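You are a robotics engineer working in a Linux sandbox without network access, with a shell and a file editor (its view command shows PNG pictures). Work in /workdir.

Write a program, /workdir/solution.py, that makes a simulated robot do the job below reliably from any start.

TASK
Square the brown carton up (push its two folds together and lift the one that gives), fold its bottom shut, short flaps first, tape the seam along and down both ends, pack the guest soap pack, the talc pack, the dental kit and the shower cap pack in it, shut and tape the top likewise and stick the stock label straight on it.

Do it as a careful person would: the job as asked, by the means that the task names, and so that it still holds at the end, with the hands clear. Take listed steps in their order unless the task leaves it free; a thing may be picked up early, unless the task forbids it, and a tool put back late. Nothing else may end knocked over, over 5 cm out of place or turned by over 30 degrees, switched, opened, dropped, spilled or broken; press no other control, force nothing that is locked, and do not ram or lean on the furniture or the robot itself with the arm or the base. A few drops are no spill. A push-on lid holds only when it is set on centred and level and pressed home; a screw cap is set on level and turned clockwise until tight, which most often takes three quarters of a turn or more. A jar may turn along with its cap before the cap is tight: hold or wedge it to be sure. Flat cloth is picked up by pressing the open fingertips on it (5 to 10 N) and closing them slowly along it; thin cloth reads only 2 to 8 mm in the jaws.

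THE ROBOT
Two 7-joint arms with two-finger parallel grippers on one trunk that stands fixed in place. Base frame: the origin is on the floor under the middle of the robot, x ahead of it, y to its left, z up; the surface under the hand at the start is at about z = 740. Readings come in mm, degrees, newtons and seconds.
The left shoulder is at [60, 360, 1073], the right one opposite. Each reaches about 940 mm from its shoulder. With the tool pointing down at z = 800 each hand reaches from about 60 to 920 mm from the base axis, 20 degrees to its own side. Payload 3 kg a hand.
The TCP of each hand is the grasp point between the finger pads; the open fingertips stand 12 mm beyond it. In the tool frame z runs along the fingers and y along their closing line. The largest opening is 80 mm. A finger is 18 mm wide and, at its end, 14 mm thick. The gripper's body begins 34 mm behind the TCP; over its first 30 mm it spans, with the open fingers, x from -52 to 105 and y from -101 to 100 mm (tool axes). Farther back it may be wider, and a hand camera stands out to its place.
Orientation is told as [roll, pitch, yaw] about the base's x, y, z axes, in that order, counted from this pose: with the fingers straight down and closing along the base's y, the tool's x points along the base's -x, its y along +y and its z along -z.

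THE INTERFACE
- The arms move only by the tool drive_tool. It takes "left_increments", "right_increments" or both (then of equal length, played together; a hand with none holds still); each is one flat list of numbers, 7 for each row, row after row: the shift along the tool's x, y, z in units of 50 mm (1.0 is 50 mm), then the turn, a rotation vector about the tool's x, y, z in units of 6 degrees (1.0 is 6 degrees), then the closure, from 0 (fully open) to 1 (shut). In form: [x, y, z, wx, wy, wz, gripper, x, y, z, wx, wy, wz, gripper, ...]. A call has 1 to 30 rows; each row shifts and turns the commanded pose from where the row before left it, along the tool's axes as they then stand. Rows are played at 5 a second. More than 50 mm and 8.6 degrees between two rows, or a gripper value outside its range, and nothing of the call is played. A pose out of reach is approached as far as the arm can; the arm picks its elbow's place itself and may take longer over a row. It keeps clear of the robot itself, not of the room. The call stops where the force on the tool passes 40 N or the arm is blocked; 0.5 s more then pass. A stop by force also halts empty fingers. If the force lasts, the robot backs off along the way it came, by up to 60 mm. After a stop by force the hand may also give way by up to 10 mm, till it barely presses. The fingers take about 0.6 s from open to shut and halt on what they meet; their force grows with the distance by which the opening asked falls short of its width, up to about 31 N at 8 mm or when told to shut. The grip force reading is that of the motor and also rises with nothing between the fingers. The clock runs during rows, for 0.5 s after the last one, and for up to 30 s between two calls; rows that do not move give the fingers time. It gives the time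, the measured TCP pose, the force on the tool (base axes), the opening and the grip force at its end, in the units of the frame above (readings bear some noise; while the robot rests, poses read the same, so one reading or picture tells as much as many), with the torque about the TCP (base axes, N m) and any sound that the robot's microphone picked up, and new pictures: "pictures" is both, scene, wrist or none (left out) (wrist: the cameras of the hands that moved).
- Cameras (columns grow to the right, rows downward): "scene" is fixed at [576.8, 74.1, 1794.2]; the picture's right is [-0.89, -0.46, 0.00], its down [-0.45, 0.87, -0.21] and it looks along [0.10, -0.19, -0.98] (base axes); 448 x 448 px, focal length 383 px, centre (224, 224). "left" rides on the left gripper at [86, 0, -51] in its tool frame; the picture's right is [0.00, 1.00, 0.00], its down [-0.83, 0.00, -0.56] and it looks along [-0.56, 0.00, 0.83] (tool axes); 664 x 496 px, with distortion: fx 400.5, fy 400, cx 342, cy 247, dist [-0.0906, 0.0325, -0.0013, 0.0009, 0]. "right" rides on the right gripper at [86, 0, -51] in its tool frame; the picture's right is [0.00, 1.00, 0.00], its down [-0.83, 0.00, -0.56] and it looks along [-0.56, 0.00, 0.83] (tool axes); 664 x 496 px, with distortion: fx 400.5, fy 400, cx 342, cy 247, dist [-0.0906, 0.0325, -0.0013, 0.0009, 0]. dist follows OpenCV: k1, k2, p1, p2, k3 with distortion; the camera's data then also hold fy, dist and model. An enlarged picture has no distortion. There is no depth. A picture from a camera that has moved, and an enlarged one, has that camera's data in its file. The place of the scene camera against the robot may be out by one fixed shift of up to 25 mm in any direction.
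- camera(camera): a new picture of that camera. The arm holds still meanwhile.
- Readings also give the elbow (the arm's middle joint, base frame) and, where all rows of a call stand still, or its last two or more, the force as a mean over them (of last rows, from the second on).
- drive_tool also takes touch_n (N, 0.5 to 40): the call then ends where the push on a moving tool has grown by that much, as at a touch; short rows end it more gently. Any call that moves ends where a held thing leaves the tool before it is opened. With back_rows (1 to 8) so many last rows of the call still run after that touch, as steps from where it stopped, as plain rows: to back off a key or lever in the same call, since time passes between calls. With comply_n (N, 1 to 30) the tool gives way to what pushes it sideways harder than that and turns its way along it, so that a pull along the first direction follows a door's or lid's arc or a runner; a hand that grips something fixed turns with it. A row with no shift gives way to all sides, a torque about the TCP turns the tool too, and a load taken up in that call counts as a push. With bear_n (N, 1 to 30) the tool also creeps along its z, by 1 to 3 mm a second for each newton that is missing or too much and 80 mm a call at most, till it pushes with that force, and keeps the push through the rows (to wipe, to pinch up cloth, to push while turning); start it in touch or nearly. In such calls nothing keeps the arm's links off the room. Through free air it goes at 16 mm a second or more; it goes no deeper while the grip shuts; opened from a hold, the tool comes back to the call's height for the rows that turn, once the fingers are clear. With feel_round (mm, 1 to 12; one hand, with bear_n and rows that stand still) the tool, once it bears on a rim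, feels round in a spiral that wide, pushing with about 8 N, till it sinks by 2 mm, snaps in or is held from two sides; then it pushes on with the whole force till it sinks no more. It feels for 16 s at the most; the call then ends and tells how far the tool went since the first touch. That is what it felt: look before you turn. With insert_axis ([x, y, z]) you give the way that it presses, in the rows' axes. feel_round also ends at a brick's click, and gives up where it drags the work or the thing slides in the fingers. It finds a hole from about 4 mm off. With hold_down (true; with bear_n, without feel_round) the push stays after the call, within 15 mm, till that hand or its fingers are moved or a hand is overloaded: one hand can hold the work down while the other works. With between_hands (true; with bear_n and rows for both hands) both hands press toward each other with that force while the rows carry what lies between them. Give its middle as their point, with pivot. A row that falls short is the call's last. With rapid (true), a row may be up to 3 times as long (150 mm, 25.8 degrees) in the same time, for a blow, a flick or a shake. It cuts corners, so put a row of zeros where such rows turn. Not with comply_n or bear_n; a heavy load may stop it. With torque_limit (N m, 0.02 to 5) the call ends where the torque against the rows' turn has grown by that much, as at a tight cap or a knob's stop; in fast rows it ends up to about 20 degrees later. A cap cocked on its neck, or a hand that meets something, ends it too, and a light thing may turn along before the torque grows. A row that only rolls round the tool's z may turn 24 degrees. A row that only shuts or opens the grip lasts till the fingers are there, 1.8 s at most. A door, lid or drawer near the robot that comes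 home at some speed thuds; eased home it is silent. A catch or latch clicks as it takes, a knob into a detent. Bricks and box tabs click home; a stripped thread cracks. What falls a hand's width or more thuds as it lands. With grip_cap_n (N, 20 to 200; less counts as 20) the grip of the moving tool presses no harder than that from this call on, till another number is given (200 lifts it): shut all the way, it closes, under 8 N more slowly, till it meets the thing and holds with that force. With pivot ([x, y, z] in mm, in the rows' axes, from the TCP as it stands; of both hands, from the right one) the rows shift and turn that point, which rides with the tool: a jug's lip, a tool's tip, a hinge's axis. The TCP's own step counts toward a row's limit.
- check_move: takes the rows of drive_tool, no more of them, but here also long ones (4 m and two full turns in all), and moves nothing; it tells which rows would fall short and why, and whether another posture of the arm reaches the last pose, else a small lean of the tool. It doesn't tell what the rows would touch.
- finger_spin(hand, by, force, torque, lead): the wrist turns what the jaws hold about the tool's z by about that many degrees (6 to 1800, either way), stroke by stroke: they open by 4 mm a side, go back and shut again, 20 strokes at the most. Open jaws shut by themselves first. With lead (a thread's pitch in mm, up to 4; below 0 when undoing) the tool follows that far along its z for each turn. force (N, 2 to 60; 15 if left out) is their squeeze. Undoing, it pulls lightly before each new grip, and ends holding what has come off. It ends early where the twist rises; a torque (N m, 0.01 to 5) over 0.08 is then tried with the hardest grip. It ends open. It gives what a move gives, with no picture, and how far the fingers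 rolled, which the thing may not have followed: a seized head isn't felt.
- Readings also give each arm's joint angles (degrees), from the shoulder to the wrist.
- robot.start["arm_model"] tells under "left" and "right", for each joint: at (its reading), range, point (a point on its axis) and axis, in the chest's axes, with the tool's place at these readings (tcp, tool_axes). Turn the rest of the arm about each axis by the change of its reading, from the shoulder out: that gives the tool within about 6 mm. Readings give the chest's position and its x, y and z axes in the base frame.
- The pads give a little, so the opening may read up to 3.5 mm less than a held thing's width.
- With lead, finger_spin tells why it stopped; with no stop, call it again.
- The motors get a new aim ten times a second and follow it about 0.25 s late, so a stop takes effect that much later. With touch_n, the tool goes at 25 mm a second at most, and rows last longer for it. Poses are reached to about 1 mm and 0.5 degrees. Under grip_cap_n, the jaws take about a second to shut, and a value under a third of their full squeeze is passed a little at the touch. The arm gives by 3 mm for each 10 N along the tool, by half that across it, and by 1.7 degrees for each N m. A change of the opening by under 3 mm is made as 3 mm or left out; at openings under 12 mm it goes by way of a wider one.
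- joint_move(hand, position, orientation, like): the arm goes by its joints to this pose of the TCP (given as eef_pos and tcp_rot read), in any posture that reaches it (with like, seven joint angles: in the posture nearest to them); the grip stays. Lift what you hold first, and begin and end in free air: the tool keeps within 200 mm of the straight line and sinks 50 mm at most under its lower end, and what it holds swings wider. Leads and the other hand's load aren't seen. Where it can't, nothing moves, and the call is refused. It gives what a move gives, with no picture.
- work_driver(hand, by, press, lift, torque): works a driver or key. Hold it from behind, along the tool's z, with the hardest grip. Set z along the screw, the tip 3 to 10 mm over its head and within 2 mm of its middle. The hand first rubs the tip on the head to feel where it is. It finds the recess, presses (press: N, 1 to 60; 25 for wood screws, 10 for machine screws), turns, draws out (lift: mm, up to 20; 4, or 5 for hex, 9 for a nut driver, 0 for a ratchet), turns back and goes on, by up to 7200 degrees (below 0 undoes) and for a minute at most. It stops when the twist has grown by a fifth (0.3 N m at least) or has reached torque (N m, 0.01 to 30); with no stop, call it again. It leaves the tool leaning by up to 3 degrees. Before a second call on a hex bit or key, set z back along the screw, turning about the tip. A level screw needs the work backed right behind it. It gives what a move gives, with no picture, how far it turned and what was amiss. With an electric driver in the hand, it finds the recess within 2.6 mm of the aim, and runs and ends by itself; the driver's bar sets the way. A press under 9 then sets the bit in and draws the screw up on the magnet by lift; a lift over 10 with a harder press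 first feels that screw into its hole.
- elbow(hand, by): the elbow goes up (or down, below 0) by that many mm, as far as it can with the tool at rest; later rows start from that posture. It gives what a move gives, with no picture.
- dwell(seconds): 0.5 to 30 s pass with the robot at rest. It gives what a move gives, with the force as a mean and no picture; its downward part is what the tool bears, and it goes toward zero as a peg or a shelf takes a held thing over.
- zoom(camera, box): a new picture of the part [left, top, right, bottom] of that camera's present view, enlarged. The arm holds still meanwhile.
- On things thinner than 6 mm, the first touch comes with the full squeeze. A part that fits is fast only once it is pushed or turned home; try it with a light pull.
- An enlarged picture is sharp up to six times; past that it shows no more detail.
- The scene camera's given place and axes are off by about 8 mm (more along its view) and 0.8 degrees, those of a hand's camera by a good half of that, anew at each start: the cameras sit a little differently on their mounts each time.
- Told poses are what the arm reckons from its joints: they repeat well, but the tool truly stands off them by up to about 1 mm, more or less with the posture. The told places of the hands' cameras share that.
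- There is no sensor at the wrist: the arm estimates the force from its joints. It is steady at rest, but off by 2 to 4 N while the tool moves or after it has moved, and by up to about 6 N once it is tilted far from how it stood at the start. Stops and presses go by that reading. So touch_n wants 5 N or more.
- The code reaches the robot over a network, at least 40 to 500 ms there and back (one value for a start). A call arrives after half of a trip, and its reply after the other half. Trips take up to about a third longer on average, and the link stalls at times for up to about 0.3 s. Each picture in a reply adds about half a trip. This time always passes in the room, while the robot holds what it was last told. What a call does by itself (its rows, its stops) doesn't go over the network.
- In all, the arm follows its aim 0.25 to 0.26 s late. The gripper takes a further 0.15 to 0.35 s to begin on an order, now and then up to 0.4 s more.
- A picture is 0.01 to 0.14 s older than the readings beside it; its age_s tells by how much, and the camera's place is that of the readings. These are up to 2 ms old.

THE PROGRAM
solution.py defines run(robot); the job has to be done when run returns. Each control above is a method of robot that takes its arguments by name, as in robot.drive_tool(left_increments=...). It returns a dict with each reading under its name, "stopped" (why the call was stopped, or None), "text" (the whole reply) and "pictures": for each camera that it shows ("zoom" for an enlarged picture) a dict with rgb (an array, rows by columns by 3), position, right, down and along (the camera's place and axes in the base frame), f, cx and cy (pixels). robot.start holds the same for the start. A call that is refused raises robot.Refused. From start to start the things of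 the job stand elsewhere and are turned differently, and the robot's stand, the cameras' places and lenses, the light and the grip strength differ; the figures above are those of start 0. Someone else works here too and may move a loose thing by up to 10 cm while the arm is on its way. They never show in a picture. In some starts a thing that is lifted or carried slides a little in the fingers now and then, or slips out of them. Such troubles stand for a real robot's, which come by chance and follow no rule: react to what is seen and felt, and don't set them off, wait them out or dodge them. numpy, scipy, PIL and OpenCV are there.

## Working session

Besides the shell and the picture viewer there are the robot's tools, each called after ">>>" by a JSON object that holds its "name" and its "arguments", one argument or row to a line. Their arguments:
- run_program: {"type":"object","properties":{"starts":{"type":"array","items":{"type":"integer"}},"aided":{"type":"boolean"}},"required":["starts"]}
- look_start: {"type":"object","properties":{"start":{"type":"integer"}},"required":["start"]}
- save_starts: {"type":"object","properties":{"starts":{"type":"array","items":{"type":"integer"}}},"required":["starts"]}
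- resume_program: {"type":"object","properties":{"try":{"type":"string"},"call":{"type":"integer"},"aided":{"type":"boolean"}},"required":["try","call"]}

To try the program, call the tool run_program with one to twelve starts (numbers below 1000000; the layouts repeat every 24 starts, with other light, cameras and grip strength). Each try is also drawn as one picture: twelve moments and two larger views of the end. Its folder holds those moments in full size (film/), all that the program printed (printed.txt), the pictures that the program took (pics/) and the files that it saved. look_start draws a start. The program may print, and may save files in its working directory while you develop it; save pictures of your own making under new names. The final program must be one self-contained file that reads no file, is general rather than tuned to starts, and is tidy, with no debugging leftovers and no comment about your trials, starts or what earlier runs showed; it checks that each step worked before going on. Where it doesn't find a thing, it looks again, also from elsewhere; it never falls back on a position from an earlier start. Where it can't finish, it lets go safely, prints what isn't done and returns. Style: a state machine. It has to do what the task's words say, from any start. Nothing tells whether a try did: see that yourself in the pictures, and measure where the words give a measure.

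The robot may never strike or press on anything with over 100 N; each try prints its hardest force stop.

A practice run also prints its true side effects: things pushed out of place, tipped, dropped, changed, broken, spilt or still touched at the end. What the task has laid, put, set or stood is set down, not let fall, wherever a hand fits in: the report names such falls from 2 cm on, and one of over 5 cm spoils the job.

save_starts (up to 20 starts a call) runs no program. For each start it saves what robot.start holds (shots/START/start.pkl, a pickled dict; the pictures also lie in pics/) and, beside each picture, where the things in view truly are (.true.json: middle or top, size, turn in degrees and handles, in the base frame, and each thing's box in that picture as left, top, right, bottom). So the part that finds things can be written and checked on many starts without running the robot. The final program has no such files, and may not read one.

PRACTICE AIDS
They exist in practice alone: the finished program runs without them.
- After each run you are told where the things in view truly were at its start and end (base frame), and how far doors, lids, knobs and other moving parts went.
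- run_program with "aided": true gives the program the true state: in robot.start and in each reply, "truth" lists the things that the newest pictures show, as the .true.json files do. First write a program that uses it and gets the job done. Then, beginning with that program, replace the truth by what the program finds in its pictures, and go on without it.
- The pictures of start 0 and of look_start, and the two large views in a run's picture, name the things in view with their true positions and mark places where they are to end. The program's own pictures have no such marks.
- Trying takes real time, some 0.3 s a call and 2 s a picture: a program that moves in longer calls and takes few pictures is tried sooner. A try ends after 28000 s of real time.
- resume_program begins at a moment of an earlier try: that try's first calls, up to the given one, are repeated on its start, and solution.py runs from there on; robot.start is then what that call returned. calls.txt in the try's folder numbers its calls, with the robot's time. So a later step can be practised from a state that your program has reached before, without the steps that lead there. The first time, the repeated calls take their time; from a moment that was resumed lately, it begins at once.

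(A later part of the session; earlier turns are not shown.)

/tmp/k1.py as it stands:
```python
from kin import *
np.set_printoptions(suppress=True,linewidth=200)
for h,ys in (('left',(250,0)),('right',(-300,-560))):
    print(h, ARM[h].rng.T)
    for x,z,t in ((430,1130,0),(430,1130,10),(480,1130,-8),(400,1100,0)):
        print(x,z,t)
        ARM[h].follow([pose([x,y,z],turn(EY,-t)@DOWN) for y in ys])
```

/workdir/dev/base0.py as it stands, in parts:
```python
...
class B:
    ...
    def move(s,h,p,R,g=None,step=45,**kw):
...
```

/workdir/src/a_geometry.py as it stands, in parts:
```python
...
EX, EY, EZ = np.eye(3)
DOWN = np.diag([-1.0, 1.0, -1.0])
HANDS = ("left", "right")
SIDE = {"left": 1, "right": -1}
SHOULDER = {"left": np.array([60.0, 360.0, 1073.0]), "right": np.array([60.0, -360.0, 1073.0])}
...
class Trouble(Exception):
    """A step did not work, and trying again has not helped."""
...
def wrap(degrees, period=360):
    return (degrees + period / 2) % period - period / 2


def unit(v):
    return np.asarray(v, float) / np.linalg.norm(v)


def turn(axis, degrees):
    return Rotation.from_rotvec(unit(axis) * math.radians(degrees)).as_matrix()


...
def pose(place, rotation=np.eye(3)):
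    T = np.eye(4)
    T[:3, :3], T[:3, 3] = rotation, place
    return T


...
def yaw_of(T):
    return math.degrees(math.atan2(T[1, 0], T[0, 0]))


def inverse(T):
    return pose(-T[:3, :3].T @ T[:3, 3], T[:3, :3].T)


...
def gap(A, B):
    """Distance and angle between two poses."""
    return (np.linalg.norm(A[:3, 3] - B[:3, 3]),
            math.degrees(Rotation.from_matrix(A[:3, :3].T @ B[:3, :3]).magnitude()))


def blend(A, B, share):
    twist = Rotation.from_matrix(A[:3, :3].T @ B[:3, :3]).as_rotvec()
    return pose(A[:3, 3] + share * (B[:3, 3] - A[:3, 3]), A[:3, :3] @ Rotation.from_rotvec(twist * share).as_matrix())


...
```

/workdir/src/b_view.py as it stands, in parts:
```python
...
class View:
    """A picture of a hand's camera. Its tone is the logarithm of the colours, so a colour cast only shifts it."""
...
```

```bash
cd /workdir/dev; cp /tmp/k1.py k1.py; python3 k1.py; grep -l check_move /workdir/runs/*/calls.txt; grep -n -B2 -A6 check_move e*.py | head -30; grep -h -i -A5 "fall short\|all rows" /workdir/runs/*/printed.txt | head -20
```

```text
left [[-164.  -99. -164.    6. -164.  -33. -209.]
 [ 164.   99.  164.  174.  164.  179.  119.]]
430 1130 0
[  7 -31   8 140   4  71  13] err 0 0 elbow [ -35.  361. 1386.] wrist [ 344.  269. 1337.]
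[ 13  -9  30 118   5  69  41] err 0 0 elbow [  73.  315. 1396.] wrist [ 363.   57. 1337.]
430 1130 10
[  8 -37   8 147   3  60  14] err 0 0 elbow [ -67.  365. 1374.] wrist [ 310.  271. 1319.]
[  9 -14  35 125   1  60  43] err 0 0 elbow [  41.  315. 1396.] wrist [ 331.   60. 1323.]
480 1130 -8
[  6 -17   7 127   4  78  12] err 0 0 elbow [  43.  352. 1399.] wrist [ 423.  268. 1347.]
[ 17   3  23 105   4  78  38] err 0 0 elbow [ 139.  303. 1385.] wrist [ 440.   55. 1345.]
400 1100 0
[  8 -36   8 148   5  68  13] err 0 0 elbow [ -60.  365. 1377.] wrist [ 314.  270. 1307.]
[ 12 -12  32 126   7  65  41] err 0 0 elbow [  52.  317. 1397.] wrist [ 334.   58. 1307.]
right [[-164.  -99. -164.    6. -164.  -33. -209.]
 [ 164.   99.  164.  174.  164.  179.  119.]]
430 1130 0
[  7 -33   2 142   1  71   8] err 0 0 elbow [ -43. -368. 1383.] wrist [ 343. -312. 1337.]
[ -5 -26 -20 135  -9  70 -20] err 0 0 elbow [ -13. -382. 1391.] wrist [ 347. -530. 1337.]
430 1130 10
[  7 -39   3 149   0  61   9] err 0 0 elbow [ -77. -372. 1370.] wrist [ 308. -314. 1319.]
[ -4 -32 -23 142  -9  60 -21] err 0 0 elbow [ -47. -384. 1381.] wrist [ 313. -529. 1320.]
480 1130 -8
[  6 -19   2 128   2  78   7] err 0 0 elbow [  36. -360. 1399.] wrist [ 422. -311. 1347.]
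[ -6 -13 -17 122  -7  78 -20] err 0 0 elbow [  66. -385. 1399.] wrist [ 427. -530. 1346.]
400 1100 0
[  7 -38   3 150   2  68   8] err 0 0 elbow [ -70. -372. 1373.] wrist [ 313. -313. 1307.]
[ -6 -31 -21 142 -12  67 -20] err 0 0 elbow [ -37. -379. 1384.] wrist [ 318. -529. 1307.]
/workdir/runs/017_start6/calls.txt
e11.py-14-        pass
e11.py-15-    path=[(blend(a.aim['right'],G['right'],s),.4) for s in (.33,.66,1)]
e11.py:16:    print(robot.check_move(right_increments=a.rows('right',path)))
{'stopped': None, 'text': 'right hand would fall short: row 1, 2, 3 (row 1: joint 2, 7 at its end (1 is at the shoulder); short by 3.0 mm and 15.0 degrees; another posture of the arm reaches the last pose)', 'right hand would fall short': 'row 1, 2, 3 (row 1: joint 2, 7 at its end (1 is at the shoulder); short by 3.0 mm and 15.0 degrees; another posture of the arm reaches the last pose)', 'truth': [{'name': 'brown carton', 'centre': [568.0, -98.0, 742.0], 'size': [220.0, 101.0, 4.0], 'yaw': -89.0, 'tilt': 0, 'foot_top_z': [740.0, 743.0]}, {'name': 'guest soap pack', 'centre': [638.0, 109.0, 756.0], 'size': [84.0, 54.0, 32.0], 'yaw': 29.0, 'tilt': 0, 'foot_top_z': [740.0, 772.0]}, {'name': 'talc pack', 'centre': [512.0, 132.0, 757.0], 'size': [88.0, 48.0, 34.0], 'yaw': -113.0, 'tilt': 0, 'foot_top_z': [740.0, 774.0]}, {'name': 'shower cap pack', 'centre': [693.0, 293.0, 754.0], 'size': [70.0, 50.0, 28.0], 'yaw': 89.0, 'tilt': 0, 'foot_top_z': [740.0, 768.0]}, {'name': 'stock label', 'centre': [818.0, 93.0, 815.0], 'size': [76.0, 114.0, 0.0], 'yaw': -61.0, 'tilt': 0, 'foot_top_z': [814.0, 816.0]}, {'name': 'brown carton left wall', 'centre': [566.0, 15.0, 819.0], 'moves': 'turns', 'axis': [-1.0, -0.02, 0.0], 'pivot': [566.0, 15.0, 894.0], 'now': 90.8, 'shut_open': [90.0, 0.0]}, {'name':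 'brown carton right wall', 'centre': [570.0, -208.0, 819.0], 'moves': 'turns', 'axis': [-1.0, -0.02, 0.0], 'pivot': [570.0, -208.0, 743.0], 'now': 90.8, 'shut_open': [90.0, 0.0]}, {'name': 'brown carton left bottom flap', 'centre': [481.0, 14.0, 819.0], 'handles': [[452.0, 14.0, 843.0]], 'moves': 'turns', 'axis': [0.0, 0.01, 1.0], 'pivot': [520.0, 15.0, 819.0], 'now': 0.0, 'shut_open': [90.0, 0.0]}, {'name': 'brown carton left top flap', 'centre': [651.0, 17.0, 819.0], 'handles': [[681.0, 17.0, 819.0]], 'moves': 'turns', 'axis': [0.0, -0.01, -1.0], 'pivot': [613.0, 16.0, 819.0], 'now': 0.0, 'shut_open': [90.0, 0.0]}, {'name': 'brown carton right top flap', 'centre': [655.0, -207.0, 819.0], 'handles': [[685.0, -207.0, 819.0]], 'moves': 'turns', 'axis': [0.0, 0.01, 1.0], 'pivot': [617.0, -208.0, 819.0], 'now': -0.0, 'shut_open': [90.0, 0.0]}, {'name': 'brown carton right bottom flap', 'centre': [485.0, -210.0, 819.0], 'handles': [[455.0, -210.0, 795.0]], 'moves': 'turns', 'axis': [0.0, -0.01, -1.0], 'pivot': [523.0, -209.0, 819.0], 'now': -0.0, 'shut_open': [90.0, 0.0]}, {'name': 'brown carton back wall', 'centre': [568.0, -95.0, 895.0], 'moves': 'turns', 'axis': [-1.0, -0.02, 0.0], 'pivot': [570.0, -205.0, 893.0], 'now': 89.2, 'shut_open': [90.0, 0.0]}, {'name': 'brown carton back bottom flap', 'centre': [479.0, -97.0, 895.0], 'handles': [[450.0, -133.0, 895.0]], 'moves': 'turns', 'axis': [0.02, -1.0, 0.0], 'pivot': [517.0, -96.0, 895.0], 'now': 0.0, 'shut_open': [90.0, 0.0]}, {'name': 'brown carton back top flap', 'centre': [657.0, -94.0, 895.0], 'handles': [[687.0, -94.0, 895.0]], 'moves': 'turns', 'axis': [-0.02, 1.0, 0.0], 'pivot': [619.0, -95.0, 895.0], 'now': 0.0, 'shut_open': [90.0, 0.0]}, {'name': 'brown carton front bottom flap', 'centre': [479.0, -99.0, 742.0],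 'handles': [[449.0, -64.0, 742.0]], 'moves': 'turns', 'axis': [-0.02, 1.0, 0.0], 'pivot': [517.0, -98.0, 742.0], 'now': 0.4, 'shut_open': [90.0, 0.0]}, {'name': 'brown carton front top flap', 'centre': [657.0, -96.0, 742.0], 'handles': [[687.0, -96.0, 742.0]], 'moves': 'turns', 'axis': [0.02, -1.0, 0.0], 'pivot': [619.0, -97.0, 742.0], 'now': 0.2, 'shut_open': [90.0, 0.0]}], 'pictures': {}}
```

```bash
cd /workdir; cat > src/d_arms.py <<'E'


# ---------------------------------------------------------------- arms

POSTURE = {"left": [10, 0, 5, 120, 0, 60, 10], "right": [10, 0, 0, 120, 0, 60, 10]}


def lean_and_twist(T, hand):
    """The tool's lean from straight down (a rotation vector) and its twist, unwrapped to suit the last joint."""
    lean = np.cross(-EZ, T[:3, 2])
    lean *= math.acos(np.clip(-T[2, 2], -1, 1)) / max(np.linalg.norm(lean), 1e-9)
    twist = yaw_of(Rotation.from_rotvec(-lean).as_matrix() @ T[:3, :3] @ DOWN)
    outward = unit((T[:3, 3] - 210 * T[:3, 2] - SHOULDER[hand]) * (1, 1, 0))
    middle = math.degrees(math.atan2(outward[1], outward[0]) - lean @ outward) - 45 * SIDE[hand]
    return lean, middle + wrap(twist - middle)


def glide(A, B, hand):
    """The way from pose A to pose B, as a function of the share gone."""
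    if gap(A, B)[1] < 30:
        return lambda share: blend(A, B, share)
    (lean_a, twist_a), (lean_b, twist_b) = lean_and_twist(A, hand), lean_and_twist(B, hand)
    return lambda share: pose(A[:3, 3] + share * (B[:3, 3] - A[:3, 3]),
                              Rotation.from_rotvec(lean_a + share * (lean_b - lean_a)).as_matrix()
                              @ turn(EZ, twist_a + share * (twist_b - twist_a)) @ DOWN)


class Arms:
    """Moves the two hands through poses of the base frame, and takes their pictures."""

    def __init__(self, robot):
        self.robot, self.now = robot, robot.start
        self.aim = {hand: self.at(hand) for hand in HANDS}
        self.width = {hand: 80.0 for hand in HANDS}
        self.mount = {hand: np.eye(4) for hand in HANDS}
        self.heard = ""

    def at(self, hand):
        rotation = Rotation.from_euler("xyz", self.now[hand + "_tcp_rot"], degrees=True).as_matrix()
        return pose(self.now[hand + "_eef_pos"], rotation @ DOWN)

    def opening(self, hand):
        return self.now[hand + "_opening"]

    def force(self, hand):
        return np.array(self.now.get(hand + "_mean force", self.now[hand + "_contact_force"]), float)

    def paths(self, goals, step, spin):
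        """Cuts the ways through the goals into rows, as many for one hand as for the other."""
        goals = {hand: goal if isinstance(goal, list) else [goal] for hand, goal in goals.items()}
        paths = {hand: [self.aim[hand]] for hand in goals}
        for k in range(max(map(len, goals.values()))):
            ways = {hand: glide(paths[hand][-1], goal[min(k, len(goal) - 1)], hand) for hand, goal in goals.items()}
            parts = np.array([gap(way(i / 6), way((i + 1) / 6)) for way in ways.values() for i in range(6)])
            count = max(1, math.ceil(6 * (parts / (step, spin)).max() - 1e-6))
            for hand, way in ways.items():
                paths[hand] += [way((i + 1) / count) for i in range(count)]
        return paths

    def rows(self, hand, path):
        rows = []
        for before, after in zip(path, path[1:]):
            step = inverse(before) @ after
            twist = Rotation.from_matrix(step[:3, :3]).as_rotvec(degrees=True)
            rows += [*step[:3, 3] / 50, *twist / 6, 1 - self.width[hand] / 80]
        return [float(number) for number in rows]

    def go(self, goals, step=40.0, spin=8.0, jaws=None, rest=0, **options):
        """Moves each hand to its goal, a pose or a list of poses. Tells whether a touch ended the move."""
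        paths = self.paths(goals, step, spin)
        for hand, path in paths.items():
            path += [path[-1]] * rest
            self.width[hand] = self.width[hand] if jaws is None else jaws
        self.heard = ""
        for first in range(0, len(path) - 1, 30):
            parts = {hand: path[first:first + 31] for hand, path in paths.items()}
            rows = {hand + "_increments": self.rows(hand, part) for hand, part in parts.items()}
            self.now = self.robot.drive_tool(**rows, **options)
            self.heard += str(self.now.get("heard", ""))
            stopped, short = self.now["stopped"], "hand out of reach" in self.now["text"]
            for hand, part in parts.items():
                self.aim[hand] = self.at(hand) if stopped or short else part[-1]
            if short and max(gap(self.at(hand), part[-1])[0] for hand, part in parts.items()) > 12:
                raise Trouble("a hand cannot reach its place")
            if stopped and "touch" in stopped:
                return True
            if stopped:
                raise Trouble(stopped)
        return False

    def travel(self, goals, **options):
        """A move that ends in free air, where the hands truly stand at their aims."""
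        touched = self.go(goals, rest=1, **options)
        for hand in goals:
            self.aim[hand] = self.at(hand)
        return touched

    def reaches(self, hand, goals):
        path = self.paths({hand: goals}, 150.0, 40.0)[hand]
        return "fall short" not in self.robot.check_move(**{hand + "_increments": self.rows(hand, path)})["text"]

    def jaws(self, width, *hands):
        self.go({hand: self.aim[hand] for hand in hands}, jaws=width, rest=2)

    def relax(self, hand, T):
        """Goes to this pose by the joints, into the arm's easy posture."""
        angles = Rotation.from_matrix(T[:3, :3] @ DOWN).as_euler("xyz", degrees=True)
        self.now = self.robot.joint_move(hand=hand, position=T[:3, 3].tolist(), orientation=angles.tolist(),
                                         like=POSTURE[hand])
        self.aim[hand] = self.at(hand)

    def picture(self, hand):
        return self.robot.camera(camera=hand)["pictures"][hand]

    def look(self, hand):
        return View(self.picture(hand), self.mount[hand], self.opening(hand))
E
cat > /tmp/sv.py <<'E'
import pickle
def run(robot):
    a=Arms(robot); out=[(h,robot.start['pictures'][h]) for h in HANDS]; T={t['name']:t for t in robot.start['truth']}
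    R=turn(EY,8)@DOWN
    for yl,yr in ((260,-220),(0,-520)):
        a.travel({'left':pose([480,yl,1130],R),'right':pose([480,yr,1130],R)})
        for h in HANDS:
            r=robot.camera(camera=h); out.append((h,r['pictures'][h])); T.update({t['name']:t for t in r['truth']})
    pickle.dump((out,T),open('survey.pkl','wb'))
E
cat src/a_geometry.py src/b_view.py src/d_arms.py /tmp/sv.py > solution.py
```

```text
(no output)
```

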